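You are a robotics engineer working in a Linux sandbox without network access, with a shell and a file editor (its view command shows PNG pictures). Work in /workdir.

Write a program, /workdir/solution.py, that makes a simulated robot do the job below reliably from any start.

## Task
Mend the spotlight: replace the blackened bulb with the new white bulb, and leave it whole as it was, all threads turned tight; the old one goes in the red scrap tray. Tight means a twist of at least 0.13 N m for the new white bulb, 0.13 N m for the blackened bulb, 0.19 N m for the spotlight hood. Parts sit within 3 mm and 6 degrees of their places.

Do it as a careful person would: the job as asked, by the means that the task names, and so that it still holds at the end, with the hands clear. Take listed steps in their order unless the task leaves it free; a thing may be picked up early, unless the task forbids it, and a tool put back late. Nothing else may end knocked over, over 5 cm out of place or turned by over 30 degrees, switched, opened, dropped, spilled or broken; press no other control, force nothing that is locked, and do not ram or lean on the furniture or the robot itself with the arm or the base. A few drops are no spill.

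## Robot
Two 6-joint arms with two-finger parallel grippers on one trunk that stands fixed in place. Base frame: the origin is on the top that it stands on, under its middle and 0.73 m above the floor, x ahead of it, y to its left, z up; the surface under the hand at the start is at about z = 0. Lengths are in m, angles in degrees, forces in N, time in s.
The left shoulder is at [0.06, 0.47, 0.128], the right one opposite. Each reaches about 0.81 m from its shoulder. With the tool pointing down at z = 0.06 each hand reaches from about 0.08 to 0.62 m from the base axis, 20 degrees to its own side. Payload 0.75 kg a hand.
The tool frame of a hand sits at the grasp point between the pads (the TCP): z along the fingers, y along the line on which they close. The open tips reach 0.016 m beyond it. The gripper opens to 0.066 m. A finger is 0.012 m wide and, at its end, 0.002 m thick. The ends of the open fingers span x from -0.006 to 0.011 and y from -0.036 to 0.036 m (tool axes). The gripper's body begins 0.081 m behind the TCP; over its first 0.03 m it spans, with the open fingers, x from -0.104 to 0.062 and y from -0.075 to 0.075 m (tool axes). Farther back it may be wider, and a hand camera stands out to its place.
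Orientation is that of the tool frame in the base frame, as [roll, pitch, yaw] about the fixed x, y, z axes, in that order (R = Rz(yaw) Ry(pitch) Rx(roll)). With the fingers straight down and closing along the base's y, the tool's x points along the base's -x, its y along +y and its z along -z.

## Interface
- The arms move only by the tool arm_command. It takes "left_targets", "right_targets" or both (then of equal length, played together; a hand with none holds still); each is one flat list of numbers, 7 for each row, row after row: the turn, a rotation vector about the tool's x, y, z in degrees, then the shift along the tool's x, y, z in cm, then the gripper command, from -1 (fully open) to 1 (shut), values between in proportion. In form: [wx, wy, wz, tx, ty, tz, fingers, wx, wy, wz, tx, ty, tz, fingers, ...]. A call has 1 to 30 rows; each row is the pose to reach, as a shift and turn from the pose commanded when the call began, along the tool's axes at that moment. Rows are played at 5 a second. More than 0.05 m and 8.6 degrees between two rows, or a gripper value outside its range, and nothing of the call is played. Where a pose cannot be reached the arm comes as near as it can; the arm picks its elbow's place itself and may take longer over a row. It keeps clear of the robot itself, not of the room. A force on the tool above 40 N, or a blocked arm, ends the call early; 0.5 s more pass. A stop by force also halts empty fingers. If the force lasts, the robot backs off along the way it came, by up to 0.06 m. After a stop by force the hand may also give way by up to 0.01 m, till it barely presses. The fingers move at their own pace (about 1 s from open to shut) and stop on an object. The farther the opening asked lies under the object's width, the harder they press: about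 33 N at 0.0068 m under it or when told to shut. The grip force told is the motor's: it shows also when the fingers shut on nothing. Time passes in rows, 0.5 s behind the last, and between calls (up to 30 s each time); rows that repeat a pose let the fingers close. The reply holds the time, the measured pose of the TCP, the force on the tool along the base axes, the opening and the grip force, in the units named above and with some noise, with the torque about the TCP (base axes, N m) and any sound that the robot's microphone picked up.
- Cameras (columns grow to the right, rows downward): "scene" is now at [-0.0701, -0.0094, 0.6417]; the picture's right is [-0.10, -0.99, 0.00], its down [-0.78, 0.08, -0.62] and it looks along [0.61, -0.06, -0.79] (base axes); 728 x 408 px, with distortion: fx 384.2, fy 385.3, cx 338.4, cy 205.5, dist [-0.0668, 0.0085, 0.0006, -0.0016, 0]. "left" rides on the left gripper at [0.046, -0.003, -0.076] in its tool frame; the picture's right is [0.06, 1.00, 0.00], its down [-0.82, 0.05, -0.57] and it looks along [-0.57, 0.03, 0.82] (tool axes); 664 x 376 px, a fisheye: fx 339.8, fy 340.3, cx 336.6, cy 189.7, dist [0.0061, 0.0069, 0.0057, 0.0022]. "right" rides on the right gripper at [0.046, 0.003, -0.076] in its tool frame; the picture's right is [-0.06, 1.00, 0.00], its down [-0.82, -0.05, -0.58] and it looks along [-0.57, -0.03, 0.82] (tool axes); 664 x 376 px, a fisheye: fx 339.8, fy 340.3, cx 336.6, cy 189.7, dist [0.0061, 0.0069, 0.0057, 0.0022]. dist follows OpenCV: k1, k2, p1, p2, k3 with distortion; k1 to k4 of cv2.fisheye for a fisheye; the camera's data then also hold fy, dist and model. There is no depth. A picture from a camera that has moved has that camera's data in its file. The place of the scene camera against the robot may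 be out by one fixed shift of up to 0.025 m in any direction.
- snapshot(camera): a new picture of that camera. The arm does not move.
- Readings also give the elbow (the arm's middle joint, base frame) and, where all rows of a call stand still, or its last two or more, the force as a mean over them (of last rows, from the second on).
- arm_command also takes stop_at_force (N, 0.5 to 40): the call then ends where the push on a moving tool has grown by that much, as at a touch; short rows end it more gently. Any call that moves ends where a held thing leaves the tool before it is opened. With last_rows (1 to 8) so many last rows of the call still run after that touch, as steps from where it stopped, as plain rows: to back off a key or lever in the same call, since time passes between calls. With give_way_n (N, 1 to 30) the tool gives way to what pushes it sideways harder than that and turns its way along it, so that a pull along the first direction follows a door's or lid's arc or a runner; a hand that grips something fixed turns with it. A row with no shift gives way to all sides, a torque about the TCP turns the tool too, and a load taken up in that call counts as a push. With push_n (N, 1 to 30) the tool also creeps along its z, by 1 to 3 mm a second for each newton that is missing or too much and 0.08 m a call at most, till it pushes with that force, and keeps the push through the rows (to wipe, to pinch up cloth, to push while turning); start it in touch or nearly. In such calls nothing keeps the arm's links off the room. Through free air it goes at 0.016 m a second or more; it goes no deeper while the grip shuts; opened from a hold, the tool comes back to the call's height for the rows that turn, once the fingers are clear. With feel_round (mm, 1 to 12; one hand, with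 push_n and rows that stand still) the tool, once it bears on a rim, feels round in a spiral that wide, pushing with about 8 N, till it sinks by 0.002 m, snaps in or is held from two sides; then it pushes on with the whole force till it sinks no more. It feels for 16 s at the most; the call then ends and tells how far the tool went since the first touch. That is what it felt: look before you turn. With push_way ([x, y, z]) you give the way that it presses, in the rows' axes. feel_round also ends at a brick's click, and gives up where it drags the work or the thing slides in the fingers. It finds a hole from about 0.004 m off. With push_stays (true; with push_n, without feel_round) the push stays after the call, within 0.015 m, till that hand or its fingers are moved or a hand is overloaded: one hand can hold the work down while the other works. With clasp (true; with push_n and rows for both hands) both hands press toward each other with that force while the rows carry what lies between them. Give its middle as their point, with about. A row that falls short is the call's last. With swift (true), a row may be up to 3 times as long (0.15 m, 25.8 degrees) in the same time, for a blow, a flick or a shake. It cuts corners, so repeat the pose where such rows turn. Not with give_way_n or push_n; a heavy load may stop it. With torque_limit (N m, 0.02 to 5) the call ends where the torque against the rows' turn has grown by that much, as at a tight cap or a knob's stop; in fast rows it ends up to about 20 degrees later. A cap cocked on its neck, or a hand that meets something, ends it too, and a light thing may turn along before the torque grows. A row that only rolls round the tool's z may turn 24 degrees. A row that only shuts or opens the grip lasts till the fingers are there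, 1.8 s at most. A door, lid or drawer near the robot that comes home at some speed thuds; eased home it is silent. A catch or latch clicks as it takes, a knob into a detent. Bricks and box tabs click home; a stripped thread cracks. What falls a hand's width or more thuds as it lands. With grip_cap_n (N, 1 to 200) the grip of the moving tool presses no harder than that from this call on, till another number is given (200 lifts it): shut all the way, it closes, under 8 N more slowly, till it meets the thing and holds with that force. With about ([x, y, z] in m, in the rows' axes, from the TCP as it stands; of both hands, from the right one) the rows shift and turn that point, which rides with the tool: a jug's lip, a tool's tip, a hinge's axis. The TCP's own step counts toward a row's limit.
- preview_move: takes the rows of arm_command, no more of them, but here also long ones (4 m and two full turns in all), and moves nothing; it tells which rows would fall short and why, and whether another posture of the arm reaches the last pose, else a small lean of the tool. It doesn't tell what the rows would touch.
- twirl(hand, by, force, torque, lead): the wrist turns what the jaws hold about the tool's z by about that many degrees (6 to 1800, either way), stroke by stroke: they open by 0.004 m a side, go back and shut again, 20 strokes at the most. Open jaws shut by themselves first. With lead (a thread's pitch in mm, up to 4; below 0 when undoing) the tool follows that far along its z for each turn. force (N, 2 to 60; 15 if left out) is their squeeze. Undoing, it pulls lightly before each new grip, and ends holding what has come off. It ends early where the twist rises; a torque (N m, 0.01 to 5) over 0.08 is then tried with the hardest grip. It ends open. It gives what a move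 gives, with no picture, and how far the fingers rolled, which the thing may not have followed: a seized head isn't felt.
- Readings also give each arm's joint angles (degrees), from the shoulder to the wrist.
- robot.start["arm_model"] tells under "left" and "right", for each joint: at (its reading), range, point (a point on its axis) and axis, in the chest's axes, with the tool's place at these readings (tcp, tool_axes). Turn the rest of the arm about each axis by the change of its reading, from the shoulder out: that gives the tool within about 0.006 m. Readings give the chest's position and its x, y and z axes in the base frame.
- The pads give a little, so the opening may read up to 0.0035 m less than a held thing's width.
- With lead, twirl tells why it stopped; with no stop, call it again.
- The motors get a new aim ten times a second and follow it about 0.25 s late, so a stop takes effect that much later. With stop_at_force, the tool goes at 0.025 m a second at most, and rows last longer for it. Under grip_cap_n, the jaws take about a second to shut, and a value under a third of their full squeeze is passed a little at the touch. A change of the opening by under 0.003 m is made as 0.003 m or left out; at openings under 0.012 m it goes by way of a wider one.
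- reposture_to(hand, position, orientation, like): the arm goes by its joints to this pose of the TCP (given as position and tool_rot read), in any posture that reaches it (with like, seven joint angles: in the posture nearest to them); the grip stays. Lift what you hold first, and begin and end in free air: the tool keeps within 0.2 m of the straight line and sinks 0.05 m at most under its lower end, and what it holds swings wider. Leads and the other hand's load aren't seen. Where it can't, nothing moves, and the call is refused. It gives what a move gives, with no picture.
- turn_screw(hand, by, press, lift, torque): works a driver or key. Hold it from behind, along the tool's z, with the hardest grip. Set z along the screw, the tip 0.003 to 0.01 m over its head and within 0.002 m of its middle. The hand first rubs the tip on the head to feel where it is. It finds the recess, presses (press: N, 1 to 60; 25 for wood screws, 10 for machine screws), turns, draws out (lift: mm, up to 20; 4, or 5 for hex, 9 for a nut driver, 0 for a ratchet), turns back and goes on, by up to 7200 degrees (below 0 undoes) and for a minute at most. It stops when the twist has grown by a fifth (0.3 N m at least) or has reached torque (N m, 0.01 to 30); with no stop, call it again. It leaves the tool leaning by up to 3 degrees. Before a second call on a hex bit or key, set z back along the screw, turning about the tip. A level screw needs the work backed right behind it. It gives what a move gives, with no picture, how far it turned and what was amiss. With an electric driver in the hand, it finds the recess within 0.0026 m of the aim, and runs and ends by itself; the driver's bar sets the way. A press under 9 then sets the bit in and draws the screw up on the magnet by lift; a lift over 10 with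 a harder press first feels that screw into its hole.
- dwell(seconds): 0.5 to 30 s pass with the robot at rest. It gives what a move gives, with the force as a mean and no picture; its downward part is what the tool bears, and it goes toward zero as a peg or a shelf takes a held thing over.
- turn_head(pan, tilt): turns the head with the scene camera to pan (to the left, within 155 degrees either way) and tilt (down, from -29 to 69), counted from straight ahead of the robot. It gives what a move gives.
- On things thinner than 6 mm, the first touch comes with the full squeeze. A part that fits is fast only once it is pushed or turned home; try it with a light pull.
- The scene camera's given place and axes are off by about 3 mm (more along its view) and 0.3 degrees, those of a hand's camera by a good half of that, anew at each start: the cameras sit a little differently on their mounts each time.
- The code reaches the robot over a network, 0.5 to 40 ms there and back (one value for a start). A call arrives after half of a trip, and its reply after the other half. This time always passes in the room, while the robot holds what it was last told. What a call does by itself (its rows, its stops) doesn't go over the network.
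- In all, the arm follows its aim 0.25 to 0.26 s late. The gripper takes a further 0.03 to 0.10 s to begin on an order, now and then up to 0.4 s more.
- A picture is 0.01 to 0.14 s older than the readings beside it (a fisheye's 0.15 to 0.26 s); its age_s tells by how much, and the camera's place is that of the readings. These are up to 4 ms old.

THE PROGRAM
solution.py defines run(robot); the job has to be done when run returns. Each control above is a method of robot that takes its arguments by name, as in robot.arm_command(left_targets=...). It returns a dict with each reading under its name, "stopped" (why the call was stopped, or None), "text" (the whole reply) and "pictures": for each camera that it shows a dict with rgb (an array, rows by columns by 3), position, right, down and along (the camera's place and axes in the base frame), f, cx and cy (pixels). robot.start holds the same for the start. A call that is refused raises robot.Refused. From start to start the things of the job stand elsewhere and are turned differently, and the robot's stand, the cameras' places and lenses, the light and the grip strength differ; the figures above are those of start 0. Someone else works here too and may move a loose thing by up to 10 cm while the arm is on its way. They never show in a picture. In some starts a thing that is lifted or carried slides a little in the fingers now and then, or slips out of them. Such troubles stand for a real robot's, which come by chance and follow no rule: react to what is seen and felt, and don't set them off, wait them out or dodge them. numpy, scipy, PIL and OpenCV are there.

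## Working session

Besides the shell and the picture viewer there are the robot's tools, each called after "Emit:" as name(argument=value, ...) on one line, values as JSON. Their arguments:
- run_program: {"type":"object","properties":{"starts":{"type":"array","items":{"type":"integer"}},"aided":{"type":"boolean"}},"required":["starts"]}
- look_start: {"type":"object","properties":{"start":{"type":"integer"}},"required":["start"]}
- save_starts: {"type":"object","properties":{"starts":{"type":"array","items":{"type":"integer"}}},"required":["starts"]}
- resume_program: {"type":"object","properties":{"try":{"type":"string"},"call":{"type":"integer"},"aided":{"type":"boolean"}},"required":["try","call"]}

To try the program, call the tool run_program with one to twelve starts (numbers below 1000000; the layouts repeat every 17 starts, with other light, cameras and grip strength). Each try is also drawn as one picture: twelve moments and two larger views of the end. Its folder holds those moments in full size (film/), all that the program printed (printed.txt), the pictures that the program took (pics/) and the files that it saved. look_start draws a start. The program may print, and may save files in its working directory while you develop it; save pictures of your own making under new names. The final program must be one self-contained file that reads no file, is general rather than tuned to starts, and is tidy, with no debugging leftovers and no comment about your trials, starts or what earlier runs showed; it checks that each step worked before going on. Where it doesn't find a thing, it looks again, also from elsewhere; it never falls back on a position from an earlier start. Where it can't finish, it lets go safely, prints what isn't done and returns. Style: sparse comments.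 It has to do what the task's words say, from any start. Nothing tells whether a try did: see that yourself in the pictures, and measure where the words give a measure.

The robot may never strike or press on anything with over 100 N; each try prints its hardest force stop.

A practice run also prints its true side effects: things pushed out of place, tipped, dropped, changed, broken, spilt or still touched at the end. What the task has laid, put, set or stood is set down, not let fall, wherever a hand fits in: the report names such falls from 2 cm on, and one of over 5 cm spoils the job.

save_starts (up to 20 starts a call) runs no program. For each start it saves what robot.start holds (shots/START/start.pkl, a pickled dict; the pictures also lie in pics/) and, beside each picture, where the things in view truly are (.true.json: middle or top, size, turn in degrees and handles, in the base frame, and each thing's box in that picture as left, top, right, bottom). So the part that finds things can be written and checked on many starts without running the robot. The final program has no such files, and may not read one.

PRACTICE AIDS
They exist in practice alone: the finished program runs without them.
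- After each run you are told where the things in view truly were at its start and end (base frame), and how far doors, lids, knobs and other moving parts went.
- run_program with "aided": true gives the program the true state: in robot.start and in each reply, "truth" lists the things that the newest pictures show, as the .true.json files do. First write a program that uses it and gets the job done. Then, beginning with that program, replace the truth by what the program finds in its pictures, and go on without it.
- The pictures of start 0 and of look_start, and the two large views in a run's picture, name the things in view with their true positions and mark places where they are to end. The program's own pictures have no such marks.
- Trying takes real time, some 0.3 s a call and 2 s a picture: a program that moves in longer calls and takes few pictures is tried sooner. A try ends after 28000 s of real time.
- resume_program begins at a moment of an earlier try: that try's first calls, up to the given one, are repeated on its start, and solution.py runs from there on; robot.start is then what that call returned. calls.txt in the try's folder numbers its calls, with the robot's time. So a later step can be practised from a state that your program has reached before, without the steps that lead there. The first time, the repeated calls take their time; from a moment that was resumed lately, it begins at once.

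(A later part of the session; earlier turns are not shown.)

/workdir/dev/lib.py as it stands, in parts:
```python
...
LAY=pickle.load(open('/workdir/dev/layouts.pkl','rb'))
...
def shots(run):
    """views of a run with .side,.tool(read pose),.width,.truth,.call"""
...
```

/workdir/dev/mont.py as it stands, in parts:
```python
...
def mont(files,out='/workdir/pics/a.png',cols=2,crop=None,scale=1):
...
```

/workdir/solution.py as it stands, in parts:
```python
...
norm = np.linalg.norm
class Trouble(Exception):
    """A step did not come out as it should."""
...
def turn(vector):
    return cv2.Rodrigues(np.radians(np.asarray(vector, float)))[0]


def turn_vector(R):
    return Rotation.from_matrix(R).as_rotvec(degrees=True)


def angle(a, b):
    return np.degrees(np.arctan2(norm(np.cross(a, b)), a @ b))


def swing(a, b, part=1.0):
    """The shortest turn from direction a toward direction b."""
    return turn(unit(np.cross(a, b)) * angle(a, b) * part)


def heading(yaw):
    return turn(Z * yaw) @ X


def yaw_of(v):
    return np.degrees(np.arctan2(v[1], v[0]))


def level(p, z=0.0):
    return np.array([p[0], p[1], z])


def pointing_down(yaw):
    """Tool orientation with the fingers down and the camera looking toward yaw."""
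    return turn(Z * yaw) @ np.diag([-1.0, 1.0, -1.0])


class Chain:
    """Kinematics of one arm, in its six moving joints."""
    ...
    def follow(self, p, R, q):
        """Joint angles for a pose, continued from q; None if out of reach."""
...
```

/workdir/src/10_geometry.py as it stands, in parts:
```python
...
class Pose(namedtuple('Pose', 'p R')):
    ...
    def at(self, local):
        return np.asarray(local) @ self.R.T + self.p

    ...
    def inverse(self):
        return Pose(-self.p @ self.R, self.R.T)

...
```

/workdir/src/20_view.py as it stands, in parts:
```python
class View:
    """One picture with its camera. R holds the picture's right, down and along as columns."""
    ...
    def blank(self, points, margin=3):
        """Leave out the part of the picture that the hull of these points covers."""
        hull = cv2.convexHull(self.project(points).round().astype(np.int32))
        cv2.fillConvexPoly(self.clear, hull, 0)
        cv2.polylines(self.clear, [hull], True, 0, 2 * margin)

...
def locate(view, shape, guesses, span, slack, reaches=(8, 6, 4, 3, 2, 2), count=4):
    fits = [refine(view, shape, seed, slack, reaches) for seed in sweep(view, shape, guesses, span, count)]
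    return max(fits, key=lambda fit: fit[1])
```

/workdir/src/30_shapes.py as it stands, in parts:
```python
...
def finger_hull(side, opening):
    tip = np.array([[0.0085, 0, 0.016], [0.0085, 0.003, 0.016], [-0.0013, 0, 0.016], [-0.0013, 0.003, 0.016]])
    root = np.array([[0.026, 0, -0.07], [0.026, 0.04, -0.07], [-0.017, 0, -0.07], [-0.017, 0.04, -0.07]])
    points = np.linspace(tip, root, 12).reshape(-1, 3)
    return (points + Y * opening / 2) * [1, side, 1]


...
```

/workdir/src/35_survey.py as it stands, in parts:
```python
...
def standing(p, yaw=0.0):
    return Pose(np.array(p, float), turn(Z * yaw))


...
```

```bash
cd /workdir && cat dev/lib.py dev/rec.py dev/x1.py dev/b7.py; cat dev/mont.py; ls tries 2>/dev/null | head -50
```

```text
import sys; sys.path.insert(0,'/workdir/dev')
from tools import *
import time
for _f in sorted(glob.glob('/workdir/src/*.py')): exec(compile(open(_f).read(),_f,'exec'))
from scipy.optimize import least_squares
LAY=pickle.load(open('/workdir/dev/layouts.pkl','rb'))
def rpy(a): return Rotation.from_euler('xyz',a,degrees=True).as_matrix()
def shots(run):
    """views of a run with .side,.tool(read pose),.width,.truth,.call"""
    d=f'/workdir/runs/{run}'
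    if not os.path.isdir(d): d=glob.glob(d+'*')[0]
    L=pickle.load(open(d+'/log.pkl','rb'))
    fs=sorted([f for f in glob.glob(d+'/pics/*.png') if not os.path.basename(f).startswith('000')],key=lambda f:int(os.path.basename(f).split('_')[0]))
    out=[];last=L[0][2];k=0
    for i,(n,kw,r) in enumerate(L):
        if n=='snapshot':
            if k>=len(fs): break
            v=View(loadpic(fs[k])); v.file=fs[k]; k+=1; s=v.side=kw['camera']; v.call=i; v.truth={t['name']:t for t in r.get('truth',[])}; v.notes=r.get('notes',[]); v.reply=last
            if s!='scene': v.tool=Pose(np.array(last[s+'_position']),rpy(last[s+'_tool_rot'])); v.width=last[s+'_gripper_width']
            out.append(v)
        elif 'left_position' in r: last=r
    return out
def show(v,items,scale=2,crop=None):
    sets=[]
    good=[];bad=[]
    for shape,pose in items:
        P,uv,n,s=trace(v,shape,pose); o,g=v.edge_offsets(uv,n,s,2); vis=sample(v.clear,uv)>.5; g=(g>.4)&(np.abs(o)<1)
        good+=list(uv[vis&g]); bad+=list(uv[vis&~g])
    img=(v.rgb*(0.7+0.3*v.clear[...,None])+[0,0,40]*(1-v.clear[...,None])).astype(np.uint8)
    return dots(v,[bad,good],scale,crop,img)
ID=Pose(np.zeros(3),np.eye(3))
def mount_of(v):
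    w=copy.copy(v); w.p,w.R=v.tool.inverse()@Pose(v.p,v.R)
    f,sc=locate(w,FINGERS,[ID],0.006,(0.003,0.2))
    return f.inverse()@Pose(w.p,w.R)
def start_mounts(s):
    st=pickle.load(open(f'/workdir/shots/{s}/start.pkl','rb')); M={}
    for side in ('left','right'):
        v=View(st['pictures'][side]); v.tool=Pose(np.array(st[side+'_position']),rpy(st[side+'_tool_rot'])); M[side]=mount_of(v)
    return M
def prep(V,M=None):
    M=M or {}
    for v in V:
        if v.side=='scene': continue
        if v.side not in M: M[v.side]=mount_of(v)
        v.p,v.R=v.tool@M[v.side]
        for s in (1,-1): v.blank(v.tool.at(finger_hull(s,v.width)))
    return V
def bundle(make,d,V,reaches=(4,3,2,2),slack=(0.02,5),free=None,prior=.05):
    """refine shape dimensions d (dict, mm) over views having .pose"""
    d=dict(d); free=free or list(d)
    for reach in reaches:
        S=make({k:x/1000 for k,x in d.items()}); A=np.eye(len(free))*prior; b=np.zeros(len(free)); rs=[]
        Sk=[make({k:(x+0.01*(k==f))/1000 for k,x in d.items()}) for f in free]
        for v in V:
            v.pose,v.sc=refine(v,S,v.pose,slack,(reach,reach))
            P,uv,n,sg=trace(v,S,v.pose); o,g=v.edge_offsets(uv,n,sg,reach); g=g*(sample(v.clear,uv)>.5)
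            pull=np.stack([((v.project(P+1e-5*e)-uv)*n).sum(1) for e in np.eye(3)],1)/1e-5
            J=np.hstack([pull,np.cross(P-v.pose.p,pull)]); eye=v.pose.local(v.p); K=[]
            for s2 in Sk:
                E2=np.vstack([s2.marks,s2.contour(eye)]) if s2.outline else s2.marks
                Q=v.pose.at(E2[:,:3]); j=norm(Q[None]-P[:,None],axis=2).argmin(1)
                K.append(np.clip(((v.project(Q[j])-uv)*n).sum(1)/0.01,-8,8)*(norm(Q[j]-P,axis=1)<3e-4))
            w=g/np.sqrt(1+(o/(reach/3))**2); K=np.array(K).T*w[:,None]; J=J*w[:,None]
            K=K-J@np.linalg.lstsq(J,K,rcond=1e-6)[0]; A+=K.T@K; b+=K.T@(o*w); rs+=list(o[g>.4])
        z=np.linalg.solve(A,b)
        for f,x in zip(free,z): d[f]+=x
    sd=np.sqrt(np.diag(np.linalg.inv(A)))
    print({k:(round(d[k],2),round(float(s),2)) for k,s in zip(free,sd)}.__repr__().replace('np.float64',''),'res',np.median(np.abs(rs)),'share',np.percentile([v.sc for v in V],[0,10,50]).round(2))
    return d
def log(*a): print('  ',*a,end=';')

import pickle


class Rec:
    def __init__(self, robot):
        self._r = robot
        self.start = robot.start
        self.Refused = robot.Refused
        self._log = []
        self._add('start', {}, robot.start)

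    def _add(self, name, kw, r):
        r = dict(r)
        r['pictures'] = {c: {k: v for k, v in p.items() if k != 'rgb'} for c, p in r.get('pictures', {}).items()}
        self._log.append((name, kw, r))

    def note(self, tag, **kw):
        self._log[-1][2].setdefault('notes', []).append((tag, kw))

    def save(self):
        pickle.dump(self._log, open('log.pkl', 'wb'))

    def __getattr__(self, name):
        f = getattr(self._r, name)

        def call(**kw):
            r = f(**kw)
            self._add(name, kw, r)
            return r
        return call


_main = run


def run(robot):
    rec = Rec(robot)
    try:
        _main(rec)
    finally:
        rec.save()


LAY = {0:((.288,-.046),(.183,-.178)),1:((.12,-.058),(.215,-.256)),2:((.155,-.023),(.295,-.182)),3:((.305,-.047),(.283,-.248)),4:((.118,.186),(.289,-.043))}
def run(robot):
    np.set_printoptions(precision=3, suppress=True, linewidth=170)
    arms = [Arm(robot, s) for s in ('left', 'right')]
    def park(a):
        a.move(a.chain.shoulder * [0, 1, 0] + [0.28, 0, 0.24], pointing_down(0))
    for a in arms:
        m = a.play
        def play(aims, a=a, m=m, **kw):
            q0 = a.q.copy(); ok = m(aims, **kw)
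            robot.note('move', side=a.side, q0=q0, q=a.q.copy(), aim=a.aim.copy(), lead=a.lead.copy())
            if not ok: print('STOP', a.stopped, robot._log[-1][2]['text'][:300])
            return ok
        a.play = play
        park(a); a.anchor()
        robot.snapshot(camera=a.side)
    robot.turn_head(pan=0, tilt=66)
    T = {t['name']: t for t in robot.snapshot(camera='scene')['truth']}
    lamp = level(T['spotlight hood']['centre']); bulb = level(T['new white bulb']['centre'])
    a = min(arms, key=lambda a: norm(lamp - a.chain.shoulder))
    yaw = yaw_of(lamp - a.chain.shoulder)
    for z, dy in ((0.17, 0), (0.14, 0), (0.14, 140), (0.14, -140)):
        try:
            a.settle(lamp + Z * z, pointing_down(yaw + dy)); robot.snapshot(camera=a.side)
        except Trouble as e: print(e)
    r = robot.preview_move(**{a.side + '_targets': [0,0,-20,0,0,5,-1, 0,0,100,0,0,5,-1, 0,0,200,0,0,5,-1, 0,0,300,0,0,5,-1]}); print(r['text'][:400])
    a.move(lamp + Z * 0.17, pointing_down(yaw))
    if a is arms[0]: park(a)
    a = arms[1]
    yaw = yaw_of(bulb - a.chain.shoulder)
    for z, dy in ((0.17, 0), (0.10, 0), (0.10, 90), (0.07, 90), (0.07, -90)):
        try:
            a.settle(bulb + Z * z, pointing_down(yaw + dy)); robot.snapshot(camera=a.side)
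        except Trouble as e: print(e)
from lib import *
np.set_printoptions(legacy='1.25')
out=[]
V=[(s,shots(f'015_start{s}')[2]) for s in (1,3,4,7,8,9,11,12,14,15)]+[(s,View(pickle.load(open(f'/workdir/shots/{s}/start.pkl','rb'))['pictures']['scene'])) for s in (0,2,5,6,10,13,16,20,21,24,25,26,28,32)]
for s,v in V:
    t=time.time(); T=LAY[s%17]; S=Survey(v); print(s,end=' ')
    lamp=S.lamp(WHOLE_LAMP)
    if lamp is None: print('NO LAMP'); continue
    sh=level(T['spotlight hood']['centre'])-lamp.p; print('shift',(sh*1000).round(),round(yaw_of(lamp.R[:,0])-90-T['swivel spotlight']['yaw'],1),round(angle(lamp.axis,Z),1),end=' ')
    v.p=v.p+sh; lamp=lamp.shifted(sh)
    tray=S.tray(); h=S.holder()
    for P in (PLATE_BLOCK,FOOT_BLOCK,WHOLE_LAMP.hull())[1:]: v.blank(lamp.at(P))
    b=S.thing(NEW_BULB)
    e=lambda P,n,z=0: None if P is None or n not in T else (1000*(P.at(Z*z)-T[n]['centre'])).round()
    print(e(tray,'red scrap tray',.015),e(h,'bulb board',.015),e(b,'new white bulb',.032),b and (round(yaw_of(b.axis)),round(angle(b.axis,Z))),round(time.time()-t,1))
    v.blank(lamp.at(PLATE_BLOCK),6); v.blank(tray.at(TRAY_BLOCK),6); v.blank(h.at(circle(16)*.066),6)
    if b: v.blank(b.at(NEW_BULB.hull()),6)
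    if len(out)<10:
        im=sample(v.rgb,v.project(GRID)).astype(float); im[...,0]+=np.minimum(S.heights()*2000,120); im[...,1]+=60*(S.room()>.05); out.append(np.clip(im,0,255).astype(np.uint8)[::-1,::-1])
mont(out,cols=4,scale=1.4)
import sys,glob
from PIL import Image, ImageDraw
def mont(files,out='/workdir/pics/a.png',cols=2,crop=None,scale=1):
    ims=[]
    for f in files:
        im=Image.open(f).convert('RGB') if isinstance(f,str) else Image.fromarray(f)
        if crop: im=im.crop(crop)
        if scale!=1: im=im.resize((int(im.width*scale),int(im.height*scale)),Image.LANCZOS)
        if isinstance(f,str): ImageDraw.Draw(im).text((3,3),f.split('/')[-1],fill=(0,255,0))
        ims.append(im)
    w=max(i.width for i in ims);h=max(i.height for i in ims)
    W=Image.new('RGB',(w*min(cols,len(ims)),h*((len(ims)+cols-1)//cols)))
    for i,im in enumerate(ims): W.paste(im,((i%cols)*w,(i//cols)*h))
    W.save(out)
if __name__=='__main__':
    a=sys.argv[1:]; kw={}
    while a and '=' in a[0]:
        k,v=a.pop(0).split('='); kw[k]=eval(v)
    mont(a,**kw)
```

```bash
cd /workdir && cat dev/tools.py; ls runs; cd dev; python -c "
from lib import *
np.set_printoptions(precision=3,suppress=True,linewidth=200)
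for k in range(17):
    T=LAY[k]
    print(k,' '.join(f'{n.split()[-1][:5]}:{np.round(t[\"centre\"][:2],3)}/{t.get(\"yaw\",0):.0f}' for n,t in T.items() if n in ('spotlight hood','swivel spotlight','new white bulb','bulb board','red scrap tray')))
print(set(n for k in range(17) for n in LAY[k]))
fs=[glob.glob(f'/workdir/runs/015_start{s}/pics/*scene.png')[-1] for s in (1,3,4,8,9,11)]
fs=[sorted(glob.glob(f'/workdir/runs/015_start{s}/pics/*scene.png'))[-1] for s in (1,3,4,8,9,11)]
mont(fs,cols=2)
"
```

```text
import json,glob,pickle,sys,os
import numpy as np, cv2
from PIL import Image
sys.path.insert(0,'/workdir/dev')
from mont import mont
np.set_printoptions(precision=4,suppress=True,linewidth=170)
def loadpic(f):
    d=json.load(open(f.replace('.png','.json'))); d['rgb']=np.array(Image.open(f).convert('RGB')); return d
def pics(run,cam=''):
    r=glob.glob(f'/workdir/runs/{run}*')[0]
    return sorted(glob.glob(f'{r}/pics/*{cam}.png'),key=lambda f:(int(os.path.basename(f).split('_')[0]),f))
def log(run):
    r=glob.glob(f'/workdir/runs/{run}*')[0]
    L=pickle.load(open(r+'/log.pkl','rb'))
    fs=[f for f in pics(run) if not os.path.basename(f).startswith('000')]
    k=0
    for i,(n,kw,rep) in enumerate(L):
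        if n=='snapshot':
            if k<len(fs): rep['file']=fs[k]
            k+=1
    return L
def dots(v,sets,scale=2,crop=None,img=None):
    im=cv2.resize(v.rgb if img is None else img,None,fx=scale,fy=scale,interpolation=cv2.INTER_CUBIC)
    cols=[(255,0,0),(0,255,0),(0,160,255),(255,255,0),(255,0,255),(0,255,255)]
    for i,P in enumerate(sets):
        P=np.asarray(P)
        if len(P)==0: continue
        uv=v.project(P) if P.shape[-1]==3 else P
        for u in uv.reshape(-1,2):
            x,y=np.round((u+0.5)*scale-0.5)
            if 0<=x<im.shape[1] and 0<=y<im.shape[0]: im[int(y):int(y)+2,int(x):int(x)+2]=cols[i%6]
    if crop is not None:
        x0,y0,x1,y1=[max(0,int(c*scale)) for c in crop]; im=im[y0:y1,x0:x1]
    return im
def circ(c,r,n=60):
    a=np.linspace(0,2*np.pi,n,endpoint=False); return np.array(c)+r*np.c_[np.cos(a),np.sin(a),0*a]
def rect(w,h,z,n=30):
    t=np.linspace(-1,1,n); o=np.ones(n)
    return np.vstack([np.c_[t*w/2,o*h/2,o*z],np.c_[t*w/2,-o*h/2,o*z],np.c_[o*w/2,t*h/2,o*z],np.c_[-o*w/2,t*h/2,o*z]])
002_start1
003_start0
004_start0
005_start0
006_start0
007_start0
008_start0
009_start0
010_start0
011_start0
013_start0
014_start0
015_start1
015_start11
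015_start12
015_start14
015_start15
015_start3
015_start4
015_start7
015_start8
015_start9
0 spotl:[ 0.333 -0.043]/-86 bulb:[ 0.183 -0.178]/-165 hood:[ 0.288 -0.046]/-86 board:[ 0.242 -0.212]/-88 tray:[0.21  0.185]/-92
1 spotl:[ 0.165 -0.058]/-90 bulb:[ 0.215 -0.256]/-43 hood:[ 0.12  -0.058]/-90 board:[ 0.271 -0.258]/-74 tray:[0.287 0.208]/-95
2 spotl:[ 0.2  -0.02]/-86 bulb:[ 0.295 -0.182]/-96 hood:[ 0.155 -0.023]/-86 board:[ 0.278 -0.238]/-115 tray:[0.234 0.191]/-59
3 spotl:[ 0.349 -0.057]/-103 bulb:[ 0.283 -0.248]/-151 hood:[ 0.305 -0.047]/-103 board:[ 0.257 -0.228]/-79 tray:[0.201 0.15 ]/-59
4 spotl:[0.16  0.169]/-112 bulb:[ 0.289 -0.043]/82 hood:[0.118 0.186]/-112 tray:[0.272 0.414]/-72
5 spotl:[ 0.311 -0.023]/-96 bulb:[ 0.301 -0.199]/-110 hood:[ 0.266 -0.019]/-96 tray:[0.288 0.179]/-70 board:[ 0.208 -0.236]/-69
6 spotl:[ 0.302 -0.016]/-95 bulb:[ 0.173 -0.197]/19 hood:[ 0.257 -0.012]/-95 board:[ 0.225 -0.187]/-99 tray:[0.25  0.246]/-110
7 spotl:[0.157 0.077]/-89 bulb:[ 0.285 -0.097]/48 hood:[0.112 0.076]/-89 tray:[0.277 0.296]/-81 board:[ 0.278 -0.136]/-108
8 spotl:[ 0.27  -0.098]/-107 bulb:[ 0.243 -0.289]/81 hood:[ 0.227 -0.085]/-107 board:[ 0.277 -0.283]/-79 tray:[0.246 0.11 ]/-82
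9 spotl:[0.262 0.09 ]/-89 bulb:[ 0.082 -0.048]/164 hood:[0.217 0.089]/-89 board:[ 0.163 -0.084]/-103 tray:[0.162 0.277]/-113
10 spotl:[ 0.321 -0.035]/-93 bulb:[ 0.215 -0.262]/46 hood:[ 0.276 -0.032]/-93 tray:[0.291 0.182]/-121 board:[ 0.254 -0.228]/-60
11 spotl:[0.201 0.021]/-69 bulb:[ 0.278 -0.204]/-124 hood:[0.159 0.005]/-69 tray:[0.286 0.254]/-81 board:[ 0.243 -0.189]/-56
12 spotl:[ 0.179 -0.137]/-65 bulb:[ 0.211 -0.383]/-115 hood:[ 0.138 -0.156]/-65 board:[ 0.254 -0.318]/-87 tray:[0.246 0.094]/-94
13 spotl:[0.349 0.013]/-91 bulb:[ 0.195 -0.236]/-120 hood:[0.304 0.013]/-91 board:[ 0.225 -0.156]/-112 tray:[0.296 0.212]/-63
14 spotl:[ 0.315 -0.026]/-69 bulb:[ 0.262 -0.157]/-65 hood:[ 0.273 -0.043]/-69 board:[ 0.229 -0.25 ]/-125 tray:[0.235 0.195]/-88
15 spotl:[ 0.223 -0.041]/-74 bulb:[ 0.234 -0.264]/-101 hood:[ 0.18  -0.053]/-74 board:[ 0.282 -0.244]/-86 tray:[0.233 0.189]/-109
16 spotl:[0.301 0.002]/-81 bulb:[ 0.386 -0.273]/-99 hood:[ 0.257 -0.005]/-81 board:[ 0.25  -0.193]/-79 tray:[0.284 0.24 ]/-83
{'red scrap tray', 'dud tray', 'new white bulb', 'spotlight hood', 'yellow napkin', 'white linen tub', 'leaflet', 'bulb board', 'frosted lens', 'swivel spotlight'}
```

View /workdir/pics/a.png

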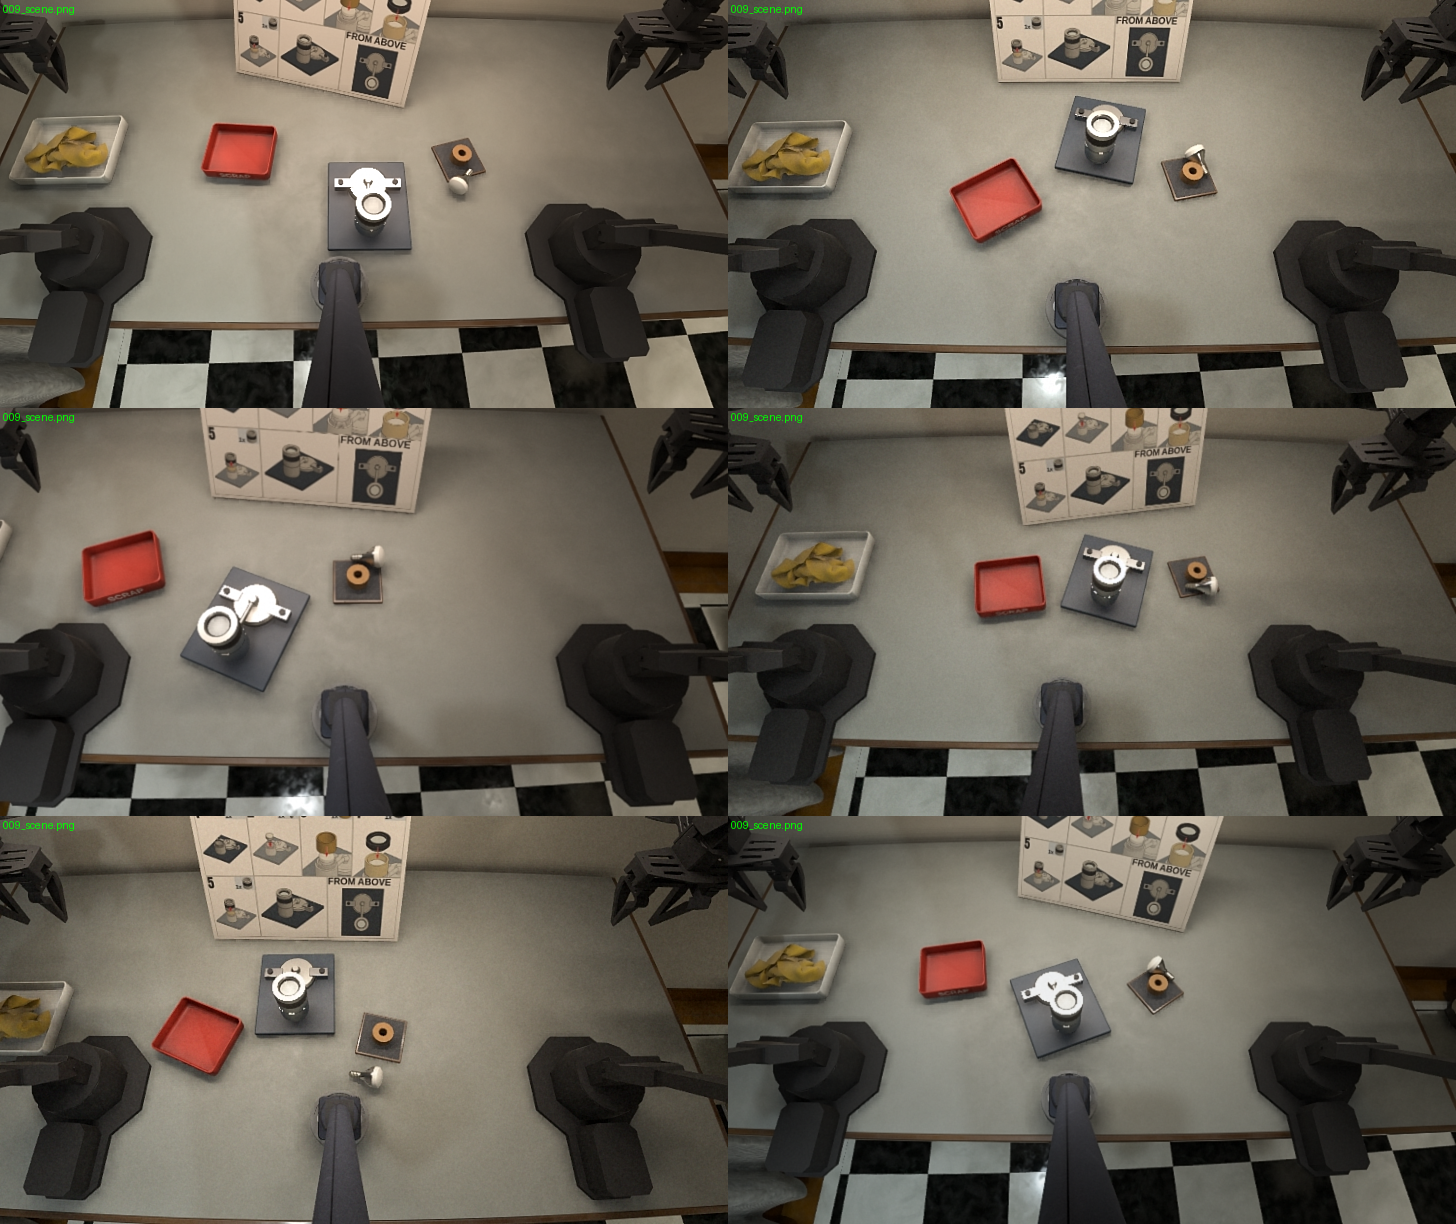

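```bash
cd /workdir && cat > src/40_arm.py <<'EOF'


class Arm:
    """One arm. Its pose is that of its readings, corrected by what its camera has shown."""

    FRICTION = np.array([0.1, 0.6, 0.3, 0.04, 0.07, 0.08])
    OPEN = 0.066

    def __init__(self, robot, side):
        self.robot, self.side = robot, side
        self.chain = Chain(robot.start['arm_model'][side], np.array(robot.start['chest position']))
        self.read(robot.start)
        self.aim, self.stopped, self.opening = self.q.copy(), None, self.OPEN
        self.offset, self.sag, self.lead = np.zeros((3, 6))
        self.mount = self.held = self.grip = None

    def read(self, reply):
        def value(name):
            return np.array(reply[f'{self.side}_{name}'], float)
        self.reading = Pose(value('position'), Rotation.from_euler('xyz', value('tool_rot'), degrees=True).as_matrix())
        rough = value('joint angles')[self.chain.moving]
        fine = self.chain.follow(*self.reading, rough)
        self.q = rough if fine is None else fine
        self.force, self.twist = value('wrist_force'), -value('wrist_torque') @ self.reading.axis
        self.width = float(value('gripper_width'))

    @property
    def pose(self):
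        return self.chain.pose(self.q + self.offset)

    def solve(self, pose):
        q = self.chain.solve(*pose)
        return None if q is None else q - self.offset

    def send(self, rows, aim, **options):
        grip = float(np.clip(1 - 2 * self.opening / self.OPEN, -1, 1))
        targets = [float(x) for row in rows for x in (*row, grip)]
        reply = self.robot.arm_command(**{self.side + '_targets': targets}, **options)
        self.read(reply)
        self.stopped = reply['stopped'] or ('out of reach' if 'out of reach' in reply['text'] else None)
        self.aim = self.q.copy() if self.stopped else aim
        return not self.stopped

    def play(self, aims, **options):
        for first in range(0, len(aims), 20):
            batch = aims[first:first + 20]
            p0, R0 = self.chain.pose(self.aim)
            rows = [np.r_[turn_vector(R0.T @ R), 100 * R0.T @ (p - p0)] for p, R in map(self.chain.pose, batch)]
            if not self.send(rows, batch[-1], **options):
                return False
        return True

    def path(self, goal, stride):
        """Joint angles along the straight way to goal, the wrist rolling evenly."""
        (p0, R0), (p1, R1) = self.chain.pose(self.q), self.chain.pose(goal)
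        count = int(max(norm(p1 - p0) / stride, angle(R0[:, 2], R1[:, 2]) / 5)) + 1
        while True:
            q, way = self.q, [self.q]
            for part in np.linspace(0, 1, count + 1)[1:]:
                q = self.chain.follow(p0 + (p1 - p0) * part, swing(R0[:, 2], R1[:, 2], part) @ R0, q)
                if q is None or count > 300:
                    raise Trouble(f'the {self.side} arm has no straight way to its goal')
                way.append(np.r_[q[:5], self.q[5] + (goal[5] - self.q[5]) * part])
            facings = [self.chain.pose(q).R for q in way]
            widest = max(norm(turn_vector(a.T @ b)) for a, b in zip(facings, facings[1:]))
            if widest < 6:
                return way
            count = int(count * widest / 5.8) + 1

    def move(self, pose, stride=0.03, **options):
        """One straight move; the aim makes up for each joint's sag and leads it by its friction."""
        goal = self.solve(pose)
        if goal is None:
            raise Trouble(f'the {self.side} arm does not reach {np.round(pose.p, 3)}')
        if not self.stopped:
            self.sag = self.aim - self.lead - self.q
        way, aims = self.path(goal, stride), []
        for before, q in zip(way, way[1:]):
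            self.lead = np.clip(self.lead + 12 * self.FRICTION * (q - before), -self.FRICTION, self.FRICTION)
            aims.append(q + self.sag + self.lead)
        if not self.play(aims, **options):
            raise Trouble(f'the {self.side} arm was stopped: {self.stopped}')

    def settle(self, pose, within=0.001, tries=8):
        for _ in range(tries):
            miss = pose.inverse() @ self.pose
            if norm((self.pose.p - pose.p) * [1, 1, 0.6]) < within and norm(turn_vector(miss.R)) < 700 * within:
                break
            self.move(pose)

    def anchor(self):
        """Make the commanded pose a known one."""
        p, R = self.chain.pose(self.aim)
        orientation = Rotation.from_matrix(R).as_euler('xyz', degrees=True)
        like = np.zeros(7)
        like[self.chain.moving] = self.aim
        self.read(self.robot.reposture_to(hand=self.side, position=p.tolist(), orientation=orientation.tolist(),
                                          like=like.tolist()))

    def jaws(self, opening, **options):
        self.opening = opening
        return self.send([np.zeros(6)], self.aim, **options)

    def roll(self, by, advance=0.0, pace=20.0, **options):
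        count = int(abs(by) / pace) + 1
        rows = [np.array([0, 0, by, 0, 0, 100 * advance]) * (i + 1) / count for i in range(count)]
        aim = self.aim + np.eye(6)[5] * by * self.chain.sense
        p, R = self.chain.pose(aim)
        return self.send(rows, self.chain.follow(p + advance * R[:, 2], R, aim), **options)

    def snapshot(self):
        self.read(self.robot.dwell(seconds=0.5))
        return View(self.robot.snapshot(camera=self.side)['pictures'][self.side])

    def find_camera(self):
        """Place the camera on the hand by the outline of the open fingers."""
        view = self.snapshot()
        view.p, view.R = given = self.reading.inverse() @ Pose(view.p, view.R)
        fingers, score = locate(view, FINGERS, [standing((0, 0, 0))], 0.006, (0.003, 0.2))
        log('fingers', self.side, 1000 * fingers.p, score)  # DEV
        if score < 0.5:
            raise Trouble(f'the {self.side} camera does not show the fingers')
        self.mount = fingers.inverse() @ given

    def look(self):
        view = self.snapshot()
        view.p, view.R = self.pose @ self.mount
        for side in (1, -1):
            view.blank(self.pose.at(finger_hull(side, self.width)))
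        keep(view, self)  # DEV
        return view
EOF
cat > dev/rec.py <<'EOF'


import pickle, time, traceback
_REC = None
_LINES = []
_NAMES = {id(v): k for k, v in list(globals().items()) if isinstance(v, Shape)}


def _fmt(a):
    if isinstance(a, np.ndarray):
        return np.array2string(a, precision=3 if np.abs(a).max(initial=0) < 1 else 1, suppress_small=True, max_line_width=200)
    if isinstance(a, (float, np.floating)):
        return f'{a:.4g}'
    if isinstance(a, (list, tuple)):
        return '[' + ' '.join(_fmt(x) for x in a) + ']'
    return str(a)


def log(*a):
    _LINES.append(f'c{len(_REC._log) - 1} p{_REC.shots - 1} t{_REC.t:.0f} ' + ' '.join(_fmt(x) for x in a))


def keep(view, arm=None):
    _REC.note('view', p=view.p.copy(), R=view.R.copy(), tool=None if arm is None else tuple(arm.pose))


def mark(view, shape, pose, score):
    _REC.note('fit', shape=_NAMES.get(id(shape)), pose=tuple(pose), score=score, clear=np.packbits(view.clear > 0.5))


def truth():
    return {t['name']: t for t in _REC._log[-1][2].get('truth', [])}


class Rec:
    def __init__(self, robot):
        self._r = robot
        self.start = robot.start
        self.Refused = robot.Refused
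        self._log = []
        self.shots, self.t = 0, 0
        self._add('start', {}, robot.start)

    def _add(self, name, kw, r):
        r = dict(r)
        r['pictures'] = {c: {k: v for k, v in p.items() if k != 'rgb'} for c, p in r.get('pictures', {}).items()}
        self._log.append((name, kw, r))
        self.shots += name == 'snapshot'
        self.t = r.get('t', self.t)
        if r.get('stopped') or 'sound' in r.get('text', '') or 'out of reach' in r.get('text', ''):
            log('REPLY', r.get('stopped'), [k + ':' + str(v)[:80] for k, v in r.items() if 'sound' in k or 'reach' in k])

    def note(self, tag, **kw):
        self._log[-1][2].setdefault('notes', []).append((tag, kw))

    def save(self):
        import zlib
        open('log.txt', 'w').write('\n'.join(_LINES) + '\n')
        open('log.pkz', 'wb').write(zlib.compress(pickle.dumps(self._log)))

    def __getattr__(self, name):
        f = getattr(self._r, name)

        def call(**kw):
            r = f(**kw)
            self._add(name, kw, r)
            return r
        return call


_main = run


def run(robot):
    global _REC
    _REC = Rec(robot)
    try:
        _main(_REC)
    except BaseException:
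        log(traceback.format_exc())
        raise
    finally:
        log('END cpu', time.process_time())
        _REC.save()
EOF
cat > dev/x2.py <<'EOF'


def run(robot):
    arms = [Arm(robot, s) for s in ('left', 'right')]
    def park(a):
        a.move(Pose(a.chain.shoulder * [0, 1, 0] + [0.28, 0, 0.24], pointing_down(0)))
    for a in arms:
        park(a); a.anchor(); a.find_camera()
    robot.turn_head(pan=0, tilt=66)
    robot.snapshot(camera='scene')
    T = truth()
    lamp = level(T['spotlight hood']['centre'])
    log(arms[0].chain.range)
    a = arms[1]
    yaw = yaw_of(lamp - a.chain.shoulder)
    for back, z, dy, lean in ((0.08, 0.17, 0, 0), (0, 0.15, 0, 0), (0.02, 0.15, 0, -40), (0.02, 0.15, -50, -40), (0.02, 0.15, 25, -40), (0.1, 0.17, 0, 35), (0.1, 0.17, -45, 35), (0.1, 0.17, 35, 35), (0.15, 0.2, 40, 20),(0.08, 0.17, 0, 0)):
        try:
            R = pointing_down(yaw + dy + 180 * (lean < 0))
            R = turn(np.cross(heading(yaw + dy), Z) * abs(lean)) @ R
            a.settle(Pose(lamp + Z * z - back * heading(yaw + dy), R), 0.002); a.look(); log(back, z, dy, lean, a.q, a.force, R[:, 0])
        except Trouble as e: log(e)
EOF
cat > build.sh <<'EOF'
#!/bin/bash
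# dev build: build.sh [extra file];  final: build.sh final
cd /workdir
if [ "$1" = final ]; then cat src/*.py | grep -v '# DEV$' > solution.py
else cat src/*.py $@ dev/rec.py > solution.py; fi
python -m py_compile solution.py && wc -l solution.py; rm -rf __pycache__
EOF
chmod +x build.sh; ./build.sh dev/x2.py
python - <<'EOF'
import re
s=open('/workdir/dev/lib.py').read()
s=s.replace("    L=pickle.load(open(d+'/log.pkl','rb'))\n","    L=load(d)\n")
s=s.replace("def shots(run):","def load(d):\n    import zlib\n    if not os.path.isdir(d): d=f'/workdir/runs/{d}'\n    return pickle.loads(zlib.decompress(open(d+'/log.pkz','rb').read())) if os.path.exists(d+'/log.pkz') else pickle.load(open(d+'/log.pkl','rb'))\ndef shots(run):")
s+="\ndef mark(*a): pass\ndef keep(*a): pass\n"
open('/workdir/dev/lib.py','w').write(s)
EOF
```

```text
756 solution.py
```

Emit:
run_program(starts=[1,3,8,11], aided=true)

```text
start 1: the program ran to its end; ended at 71 s after 49 calls; force stops 0; side effects: none; picture: runs/016_start1/film.png
truly, at the start (base frame, m): swivel spotlight middle [0.165, -0.058, 0.034], turned -90.0 degrees; frosted lens middle [0.12, -0.058, 0.099], turned -90.0 degrees; new white bulb middle [0.215, -0.256, 0.018], turned -43.0 degrees; spotlight hood middle [0.12, -0.058, 0.086], turned -90.0 degrees; dud tray top [0.287, 0.208, 0.004], turned -95.0 degrees; bulb board middle [0.271, -0.258, 0.015], turned -74.0 degrees; red scrap tray middle [0.287, 0.208, 0.015], turned -95.0 degrees; leaflet middle [0.56, 0.023, 0.133], turned -106.0 degrees
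truly, at the end (base frame, m): swivel spotlight middle [0.165, -0.058, 0.034], turned -90.0 degrees; frosted lens middle [0.12, -0.058, 0.099], turned -90.0 degrees; new white bulb middle [0.215, -0.256, 0.018], turned -43.0 degrees; spotlight hood middle [0.12, -0.058, 0.086], turned -90.0 degrees; dud tray top [0.287, 0.208, 0.004], turned -95.0 degrees; yellow napkin middle [0.287, 0.592, 0.023], its own corners [[0.274, 0.602, 0.007], [0.323, 0.527, 0.005], [0.292, 0.556, 0.046], [0.3, 0.644, 0.005]], 15% lying open; bulb board middle [0.271, -0.258, 0.015], turned -74.0 degrees; white linen tub middle [0.3, 0.595, 0.015], turned -90.0 degrees; red scrap tray middle [0.287, 0.208, 0.015], turned -95.0 degrees

start 3: the program ran to its end; ended at 67 s after 46 calls; force stops 0; side effects: none; picture: runs/016_start3/film.png
truly, at the start (base frame, m): swivel spotlight middle [0.349, -0.057, 0.034], turned -103.0 degrees; frosted lens middle [0.305, -0.047, 0.099], turned -103.0 degrees; new white bulb middle [0.283, -0.248, 0.023], turned -151.0 degrees; spotlight hood middle [0.305, -0.047, 0.086], turned -103.0 degrees; dud tray top [0.201, 0.15, 0.004], turned -59.0 degrees; bulb board middle [0.257, -0.228, 0.015], turned -79.0 degrees; red scrap tray middle [0.201, 0.15, 0.015], turned -59.0 degrees; leaflet middle [0.602, -0.034, 0.133], turned -90.0 degrees
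truly, at the end (base frame, m): swivel spotlight middle [0.349, -0.057, 0.034], turned -103.0 degrees; frosted lens middle [0.305, -0.047, 0.099], turned -103.0 degrees; new white bulb middle [0.283, -0.248, 0.023], turned -151.0 degrees; spotlight hood middle [0.305, -0.047, 0.086], turned -103.0 degrees; dud tray top [0.201, 0.15, 0.004], turned -59.0 degrees; bulb board middle [0.257, -0.228, 0.015], turned -79.0 degrees; yellow napkin middle [0.287, 0.592, 0.023], its own corners [[0.274, 0.602, 0.007], [0.323, 0.527, 0.005], [0.292, 0.556, 0.046], [0.3, 0.644, 0.005]], 15% lying open; white linen tub middle [0.3, 0.595, 0.015], turned -90.0 degrees; red scrap tray middle [0.201, 0.15, 0.015], turned -59.0 degrees; leaflet middle [0.602, -0.034, 0.133], turned -90.0 degrees

start 8: the program ran to its end; ended at 67 s after 49 calls; force stops 0; side effects: none; picture: runs/016_start8/film.png
truly, at the start (base frame, m): swivel spotlight middle [0.27, -0.098, 0.034], turned -107.0 degrees; frosted lens middle [0.227, -0.085, 0.099], turned -107.0 degrees; new white bulb middle [0.243, -0.289, 0.023], turned 81.0 degrees; spotlight hood middle [0.227, -0.085, 0.086], turned -107.0 degrees; dud tray top [0.246, 0.11, 0.004], turned -82.0 degrees; yellow napkin middle [0.287, 0.542, 0.023], its own corners [[0.274, 0.552, 0.007], [0.323, 0.477, 0.005], [0.292, 0.506, 0.046], [0.3, 0.594, 0.005]], 15% lying open; white linen tub middle [0.3, 0.545, 0.015], turned -90.0 degrees; bulb board middle [0.277, -0.283, 0.015], turned -79.0 degrees; leaflet middle [0.539, -0.099, 0.133], turned -81.0 degrees
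truly, at the end (base frame, m): swivel spotlight middle [0.27, -0.098, 0.034], turned -107.0 degrees; frosted lens middle [0.227, -0.085, 0.099], turned -107.0 degrees; new white bulb middle [0.243, -0.289, 0.023], turned 81.0 degrees; spotlight hood middle [0.227, -0.085, 0.086], turned -107.0 degrees; dud tray top [0.246, 0.11, 0.004], turned -82.0 degrees; bulb board middle [0.277, -0.283, 0.015], turned -79.0 degrees; yellow napkin middle [0.287, 0.542, 0.023], its own corners [[0.274, 0.552, 0.007], [0.323, 0.477, 0.005], [0.292, 0.506, 0.046], [0.3, 0.594, 0.005]], 15% lying open; white linen tub middle [0.3, 0.545, 0.015], turned -90.0 degrees; red scrap tray middle [0.246, 0.11, 0.015], turned -82.0 degrees; leaflet middle [0.539, -0.099, 0.133], turned -81.0 degrees

start 11: the program ran to its end; ended at 68 s after 47 calls; force stops 0; side effects: none; picture: runs/016_start11/film.png
truly, at the start (base frame, m): swivel spotlight middle [0.201, 0.021, 0.034], turned -69.0 degrees; frosted lens middle [0.159, 0.005, 0.099], turned -69.0 degrees; new white bulb middle [0.278, -0.204, 0.023], turned -124.0 degrees; spotlight hood middle [0.159, 0.005, 0.086], turned -69.0 degrees; dud tray top [0.286, 0.254, 0.004], turned -81.0 degrees; red scrap tray middle [0.286, 0.254, 0.015], turned -81.0 degrees; leaflet middle [0.547, -0.1, 0.133], turned -106.0 degrees; bulb board middle [0.243, -0.189, 0.015], turned -56.0 degrees
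truly, at the end (base frame, m): swivel spotlight middle [0.201, 0.021, 0.034], turned -69.0 degrees; frosted lens middle [0.159, 0.005, 0.099], turned -69.0 degrees; new white bulb middle [0.278, -0.204, 0.023], turned -124.0 degrees; spotlight hood middle [0.159, 0.005, 0.086], turned -69.0 degrees; dud tray top [0.286, 0.254, 0.004], turned -81.0 degrees; bulb board middle [0.243, -0.189, 0.015], turned -56.0 degrees; yellow napkin middle [0.287, 0.642, 0.023], its own corners [[0.274, 0.652, 0.007], [0.323, 0.577, 0.005], [0.292, 0.606, 0.046], [0.3, 0.694, 0.005]], 15% lying open; white linen tub middle [0.3, 0.645, 0.015], turned -90.0 degrees; red scrap tray middle [0.286, 0.254, 0.015], turned -81.0 degrees; leaflet middle [0.547, -0.1, 0.133], turned -106.0 degrees
```

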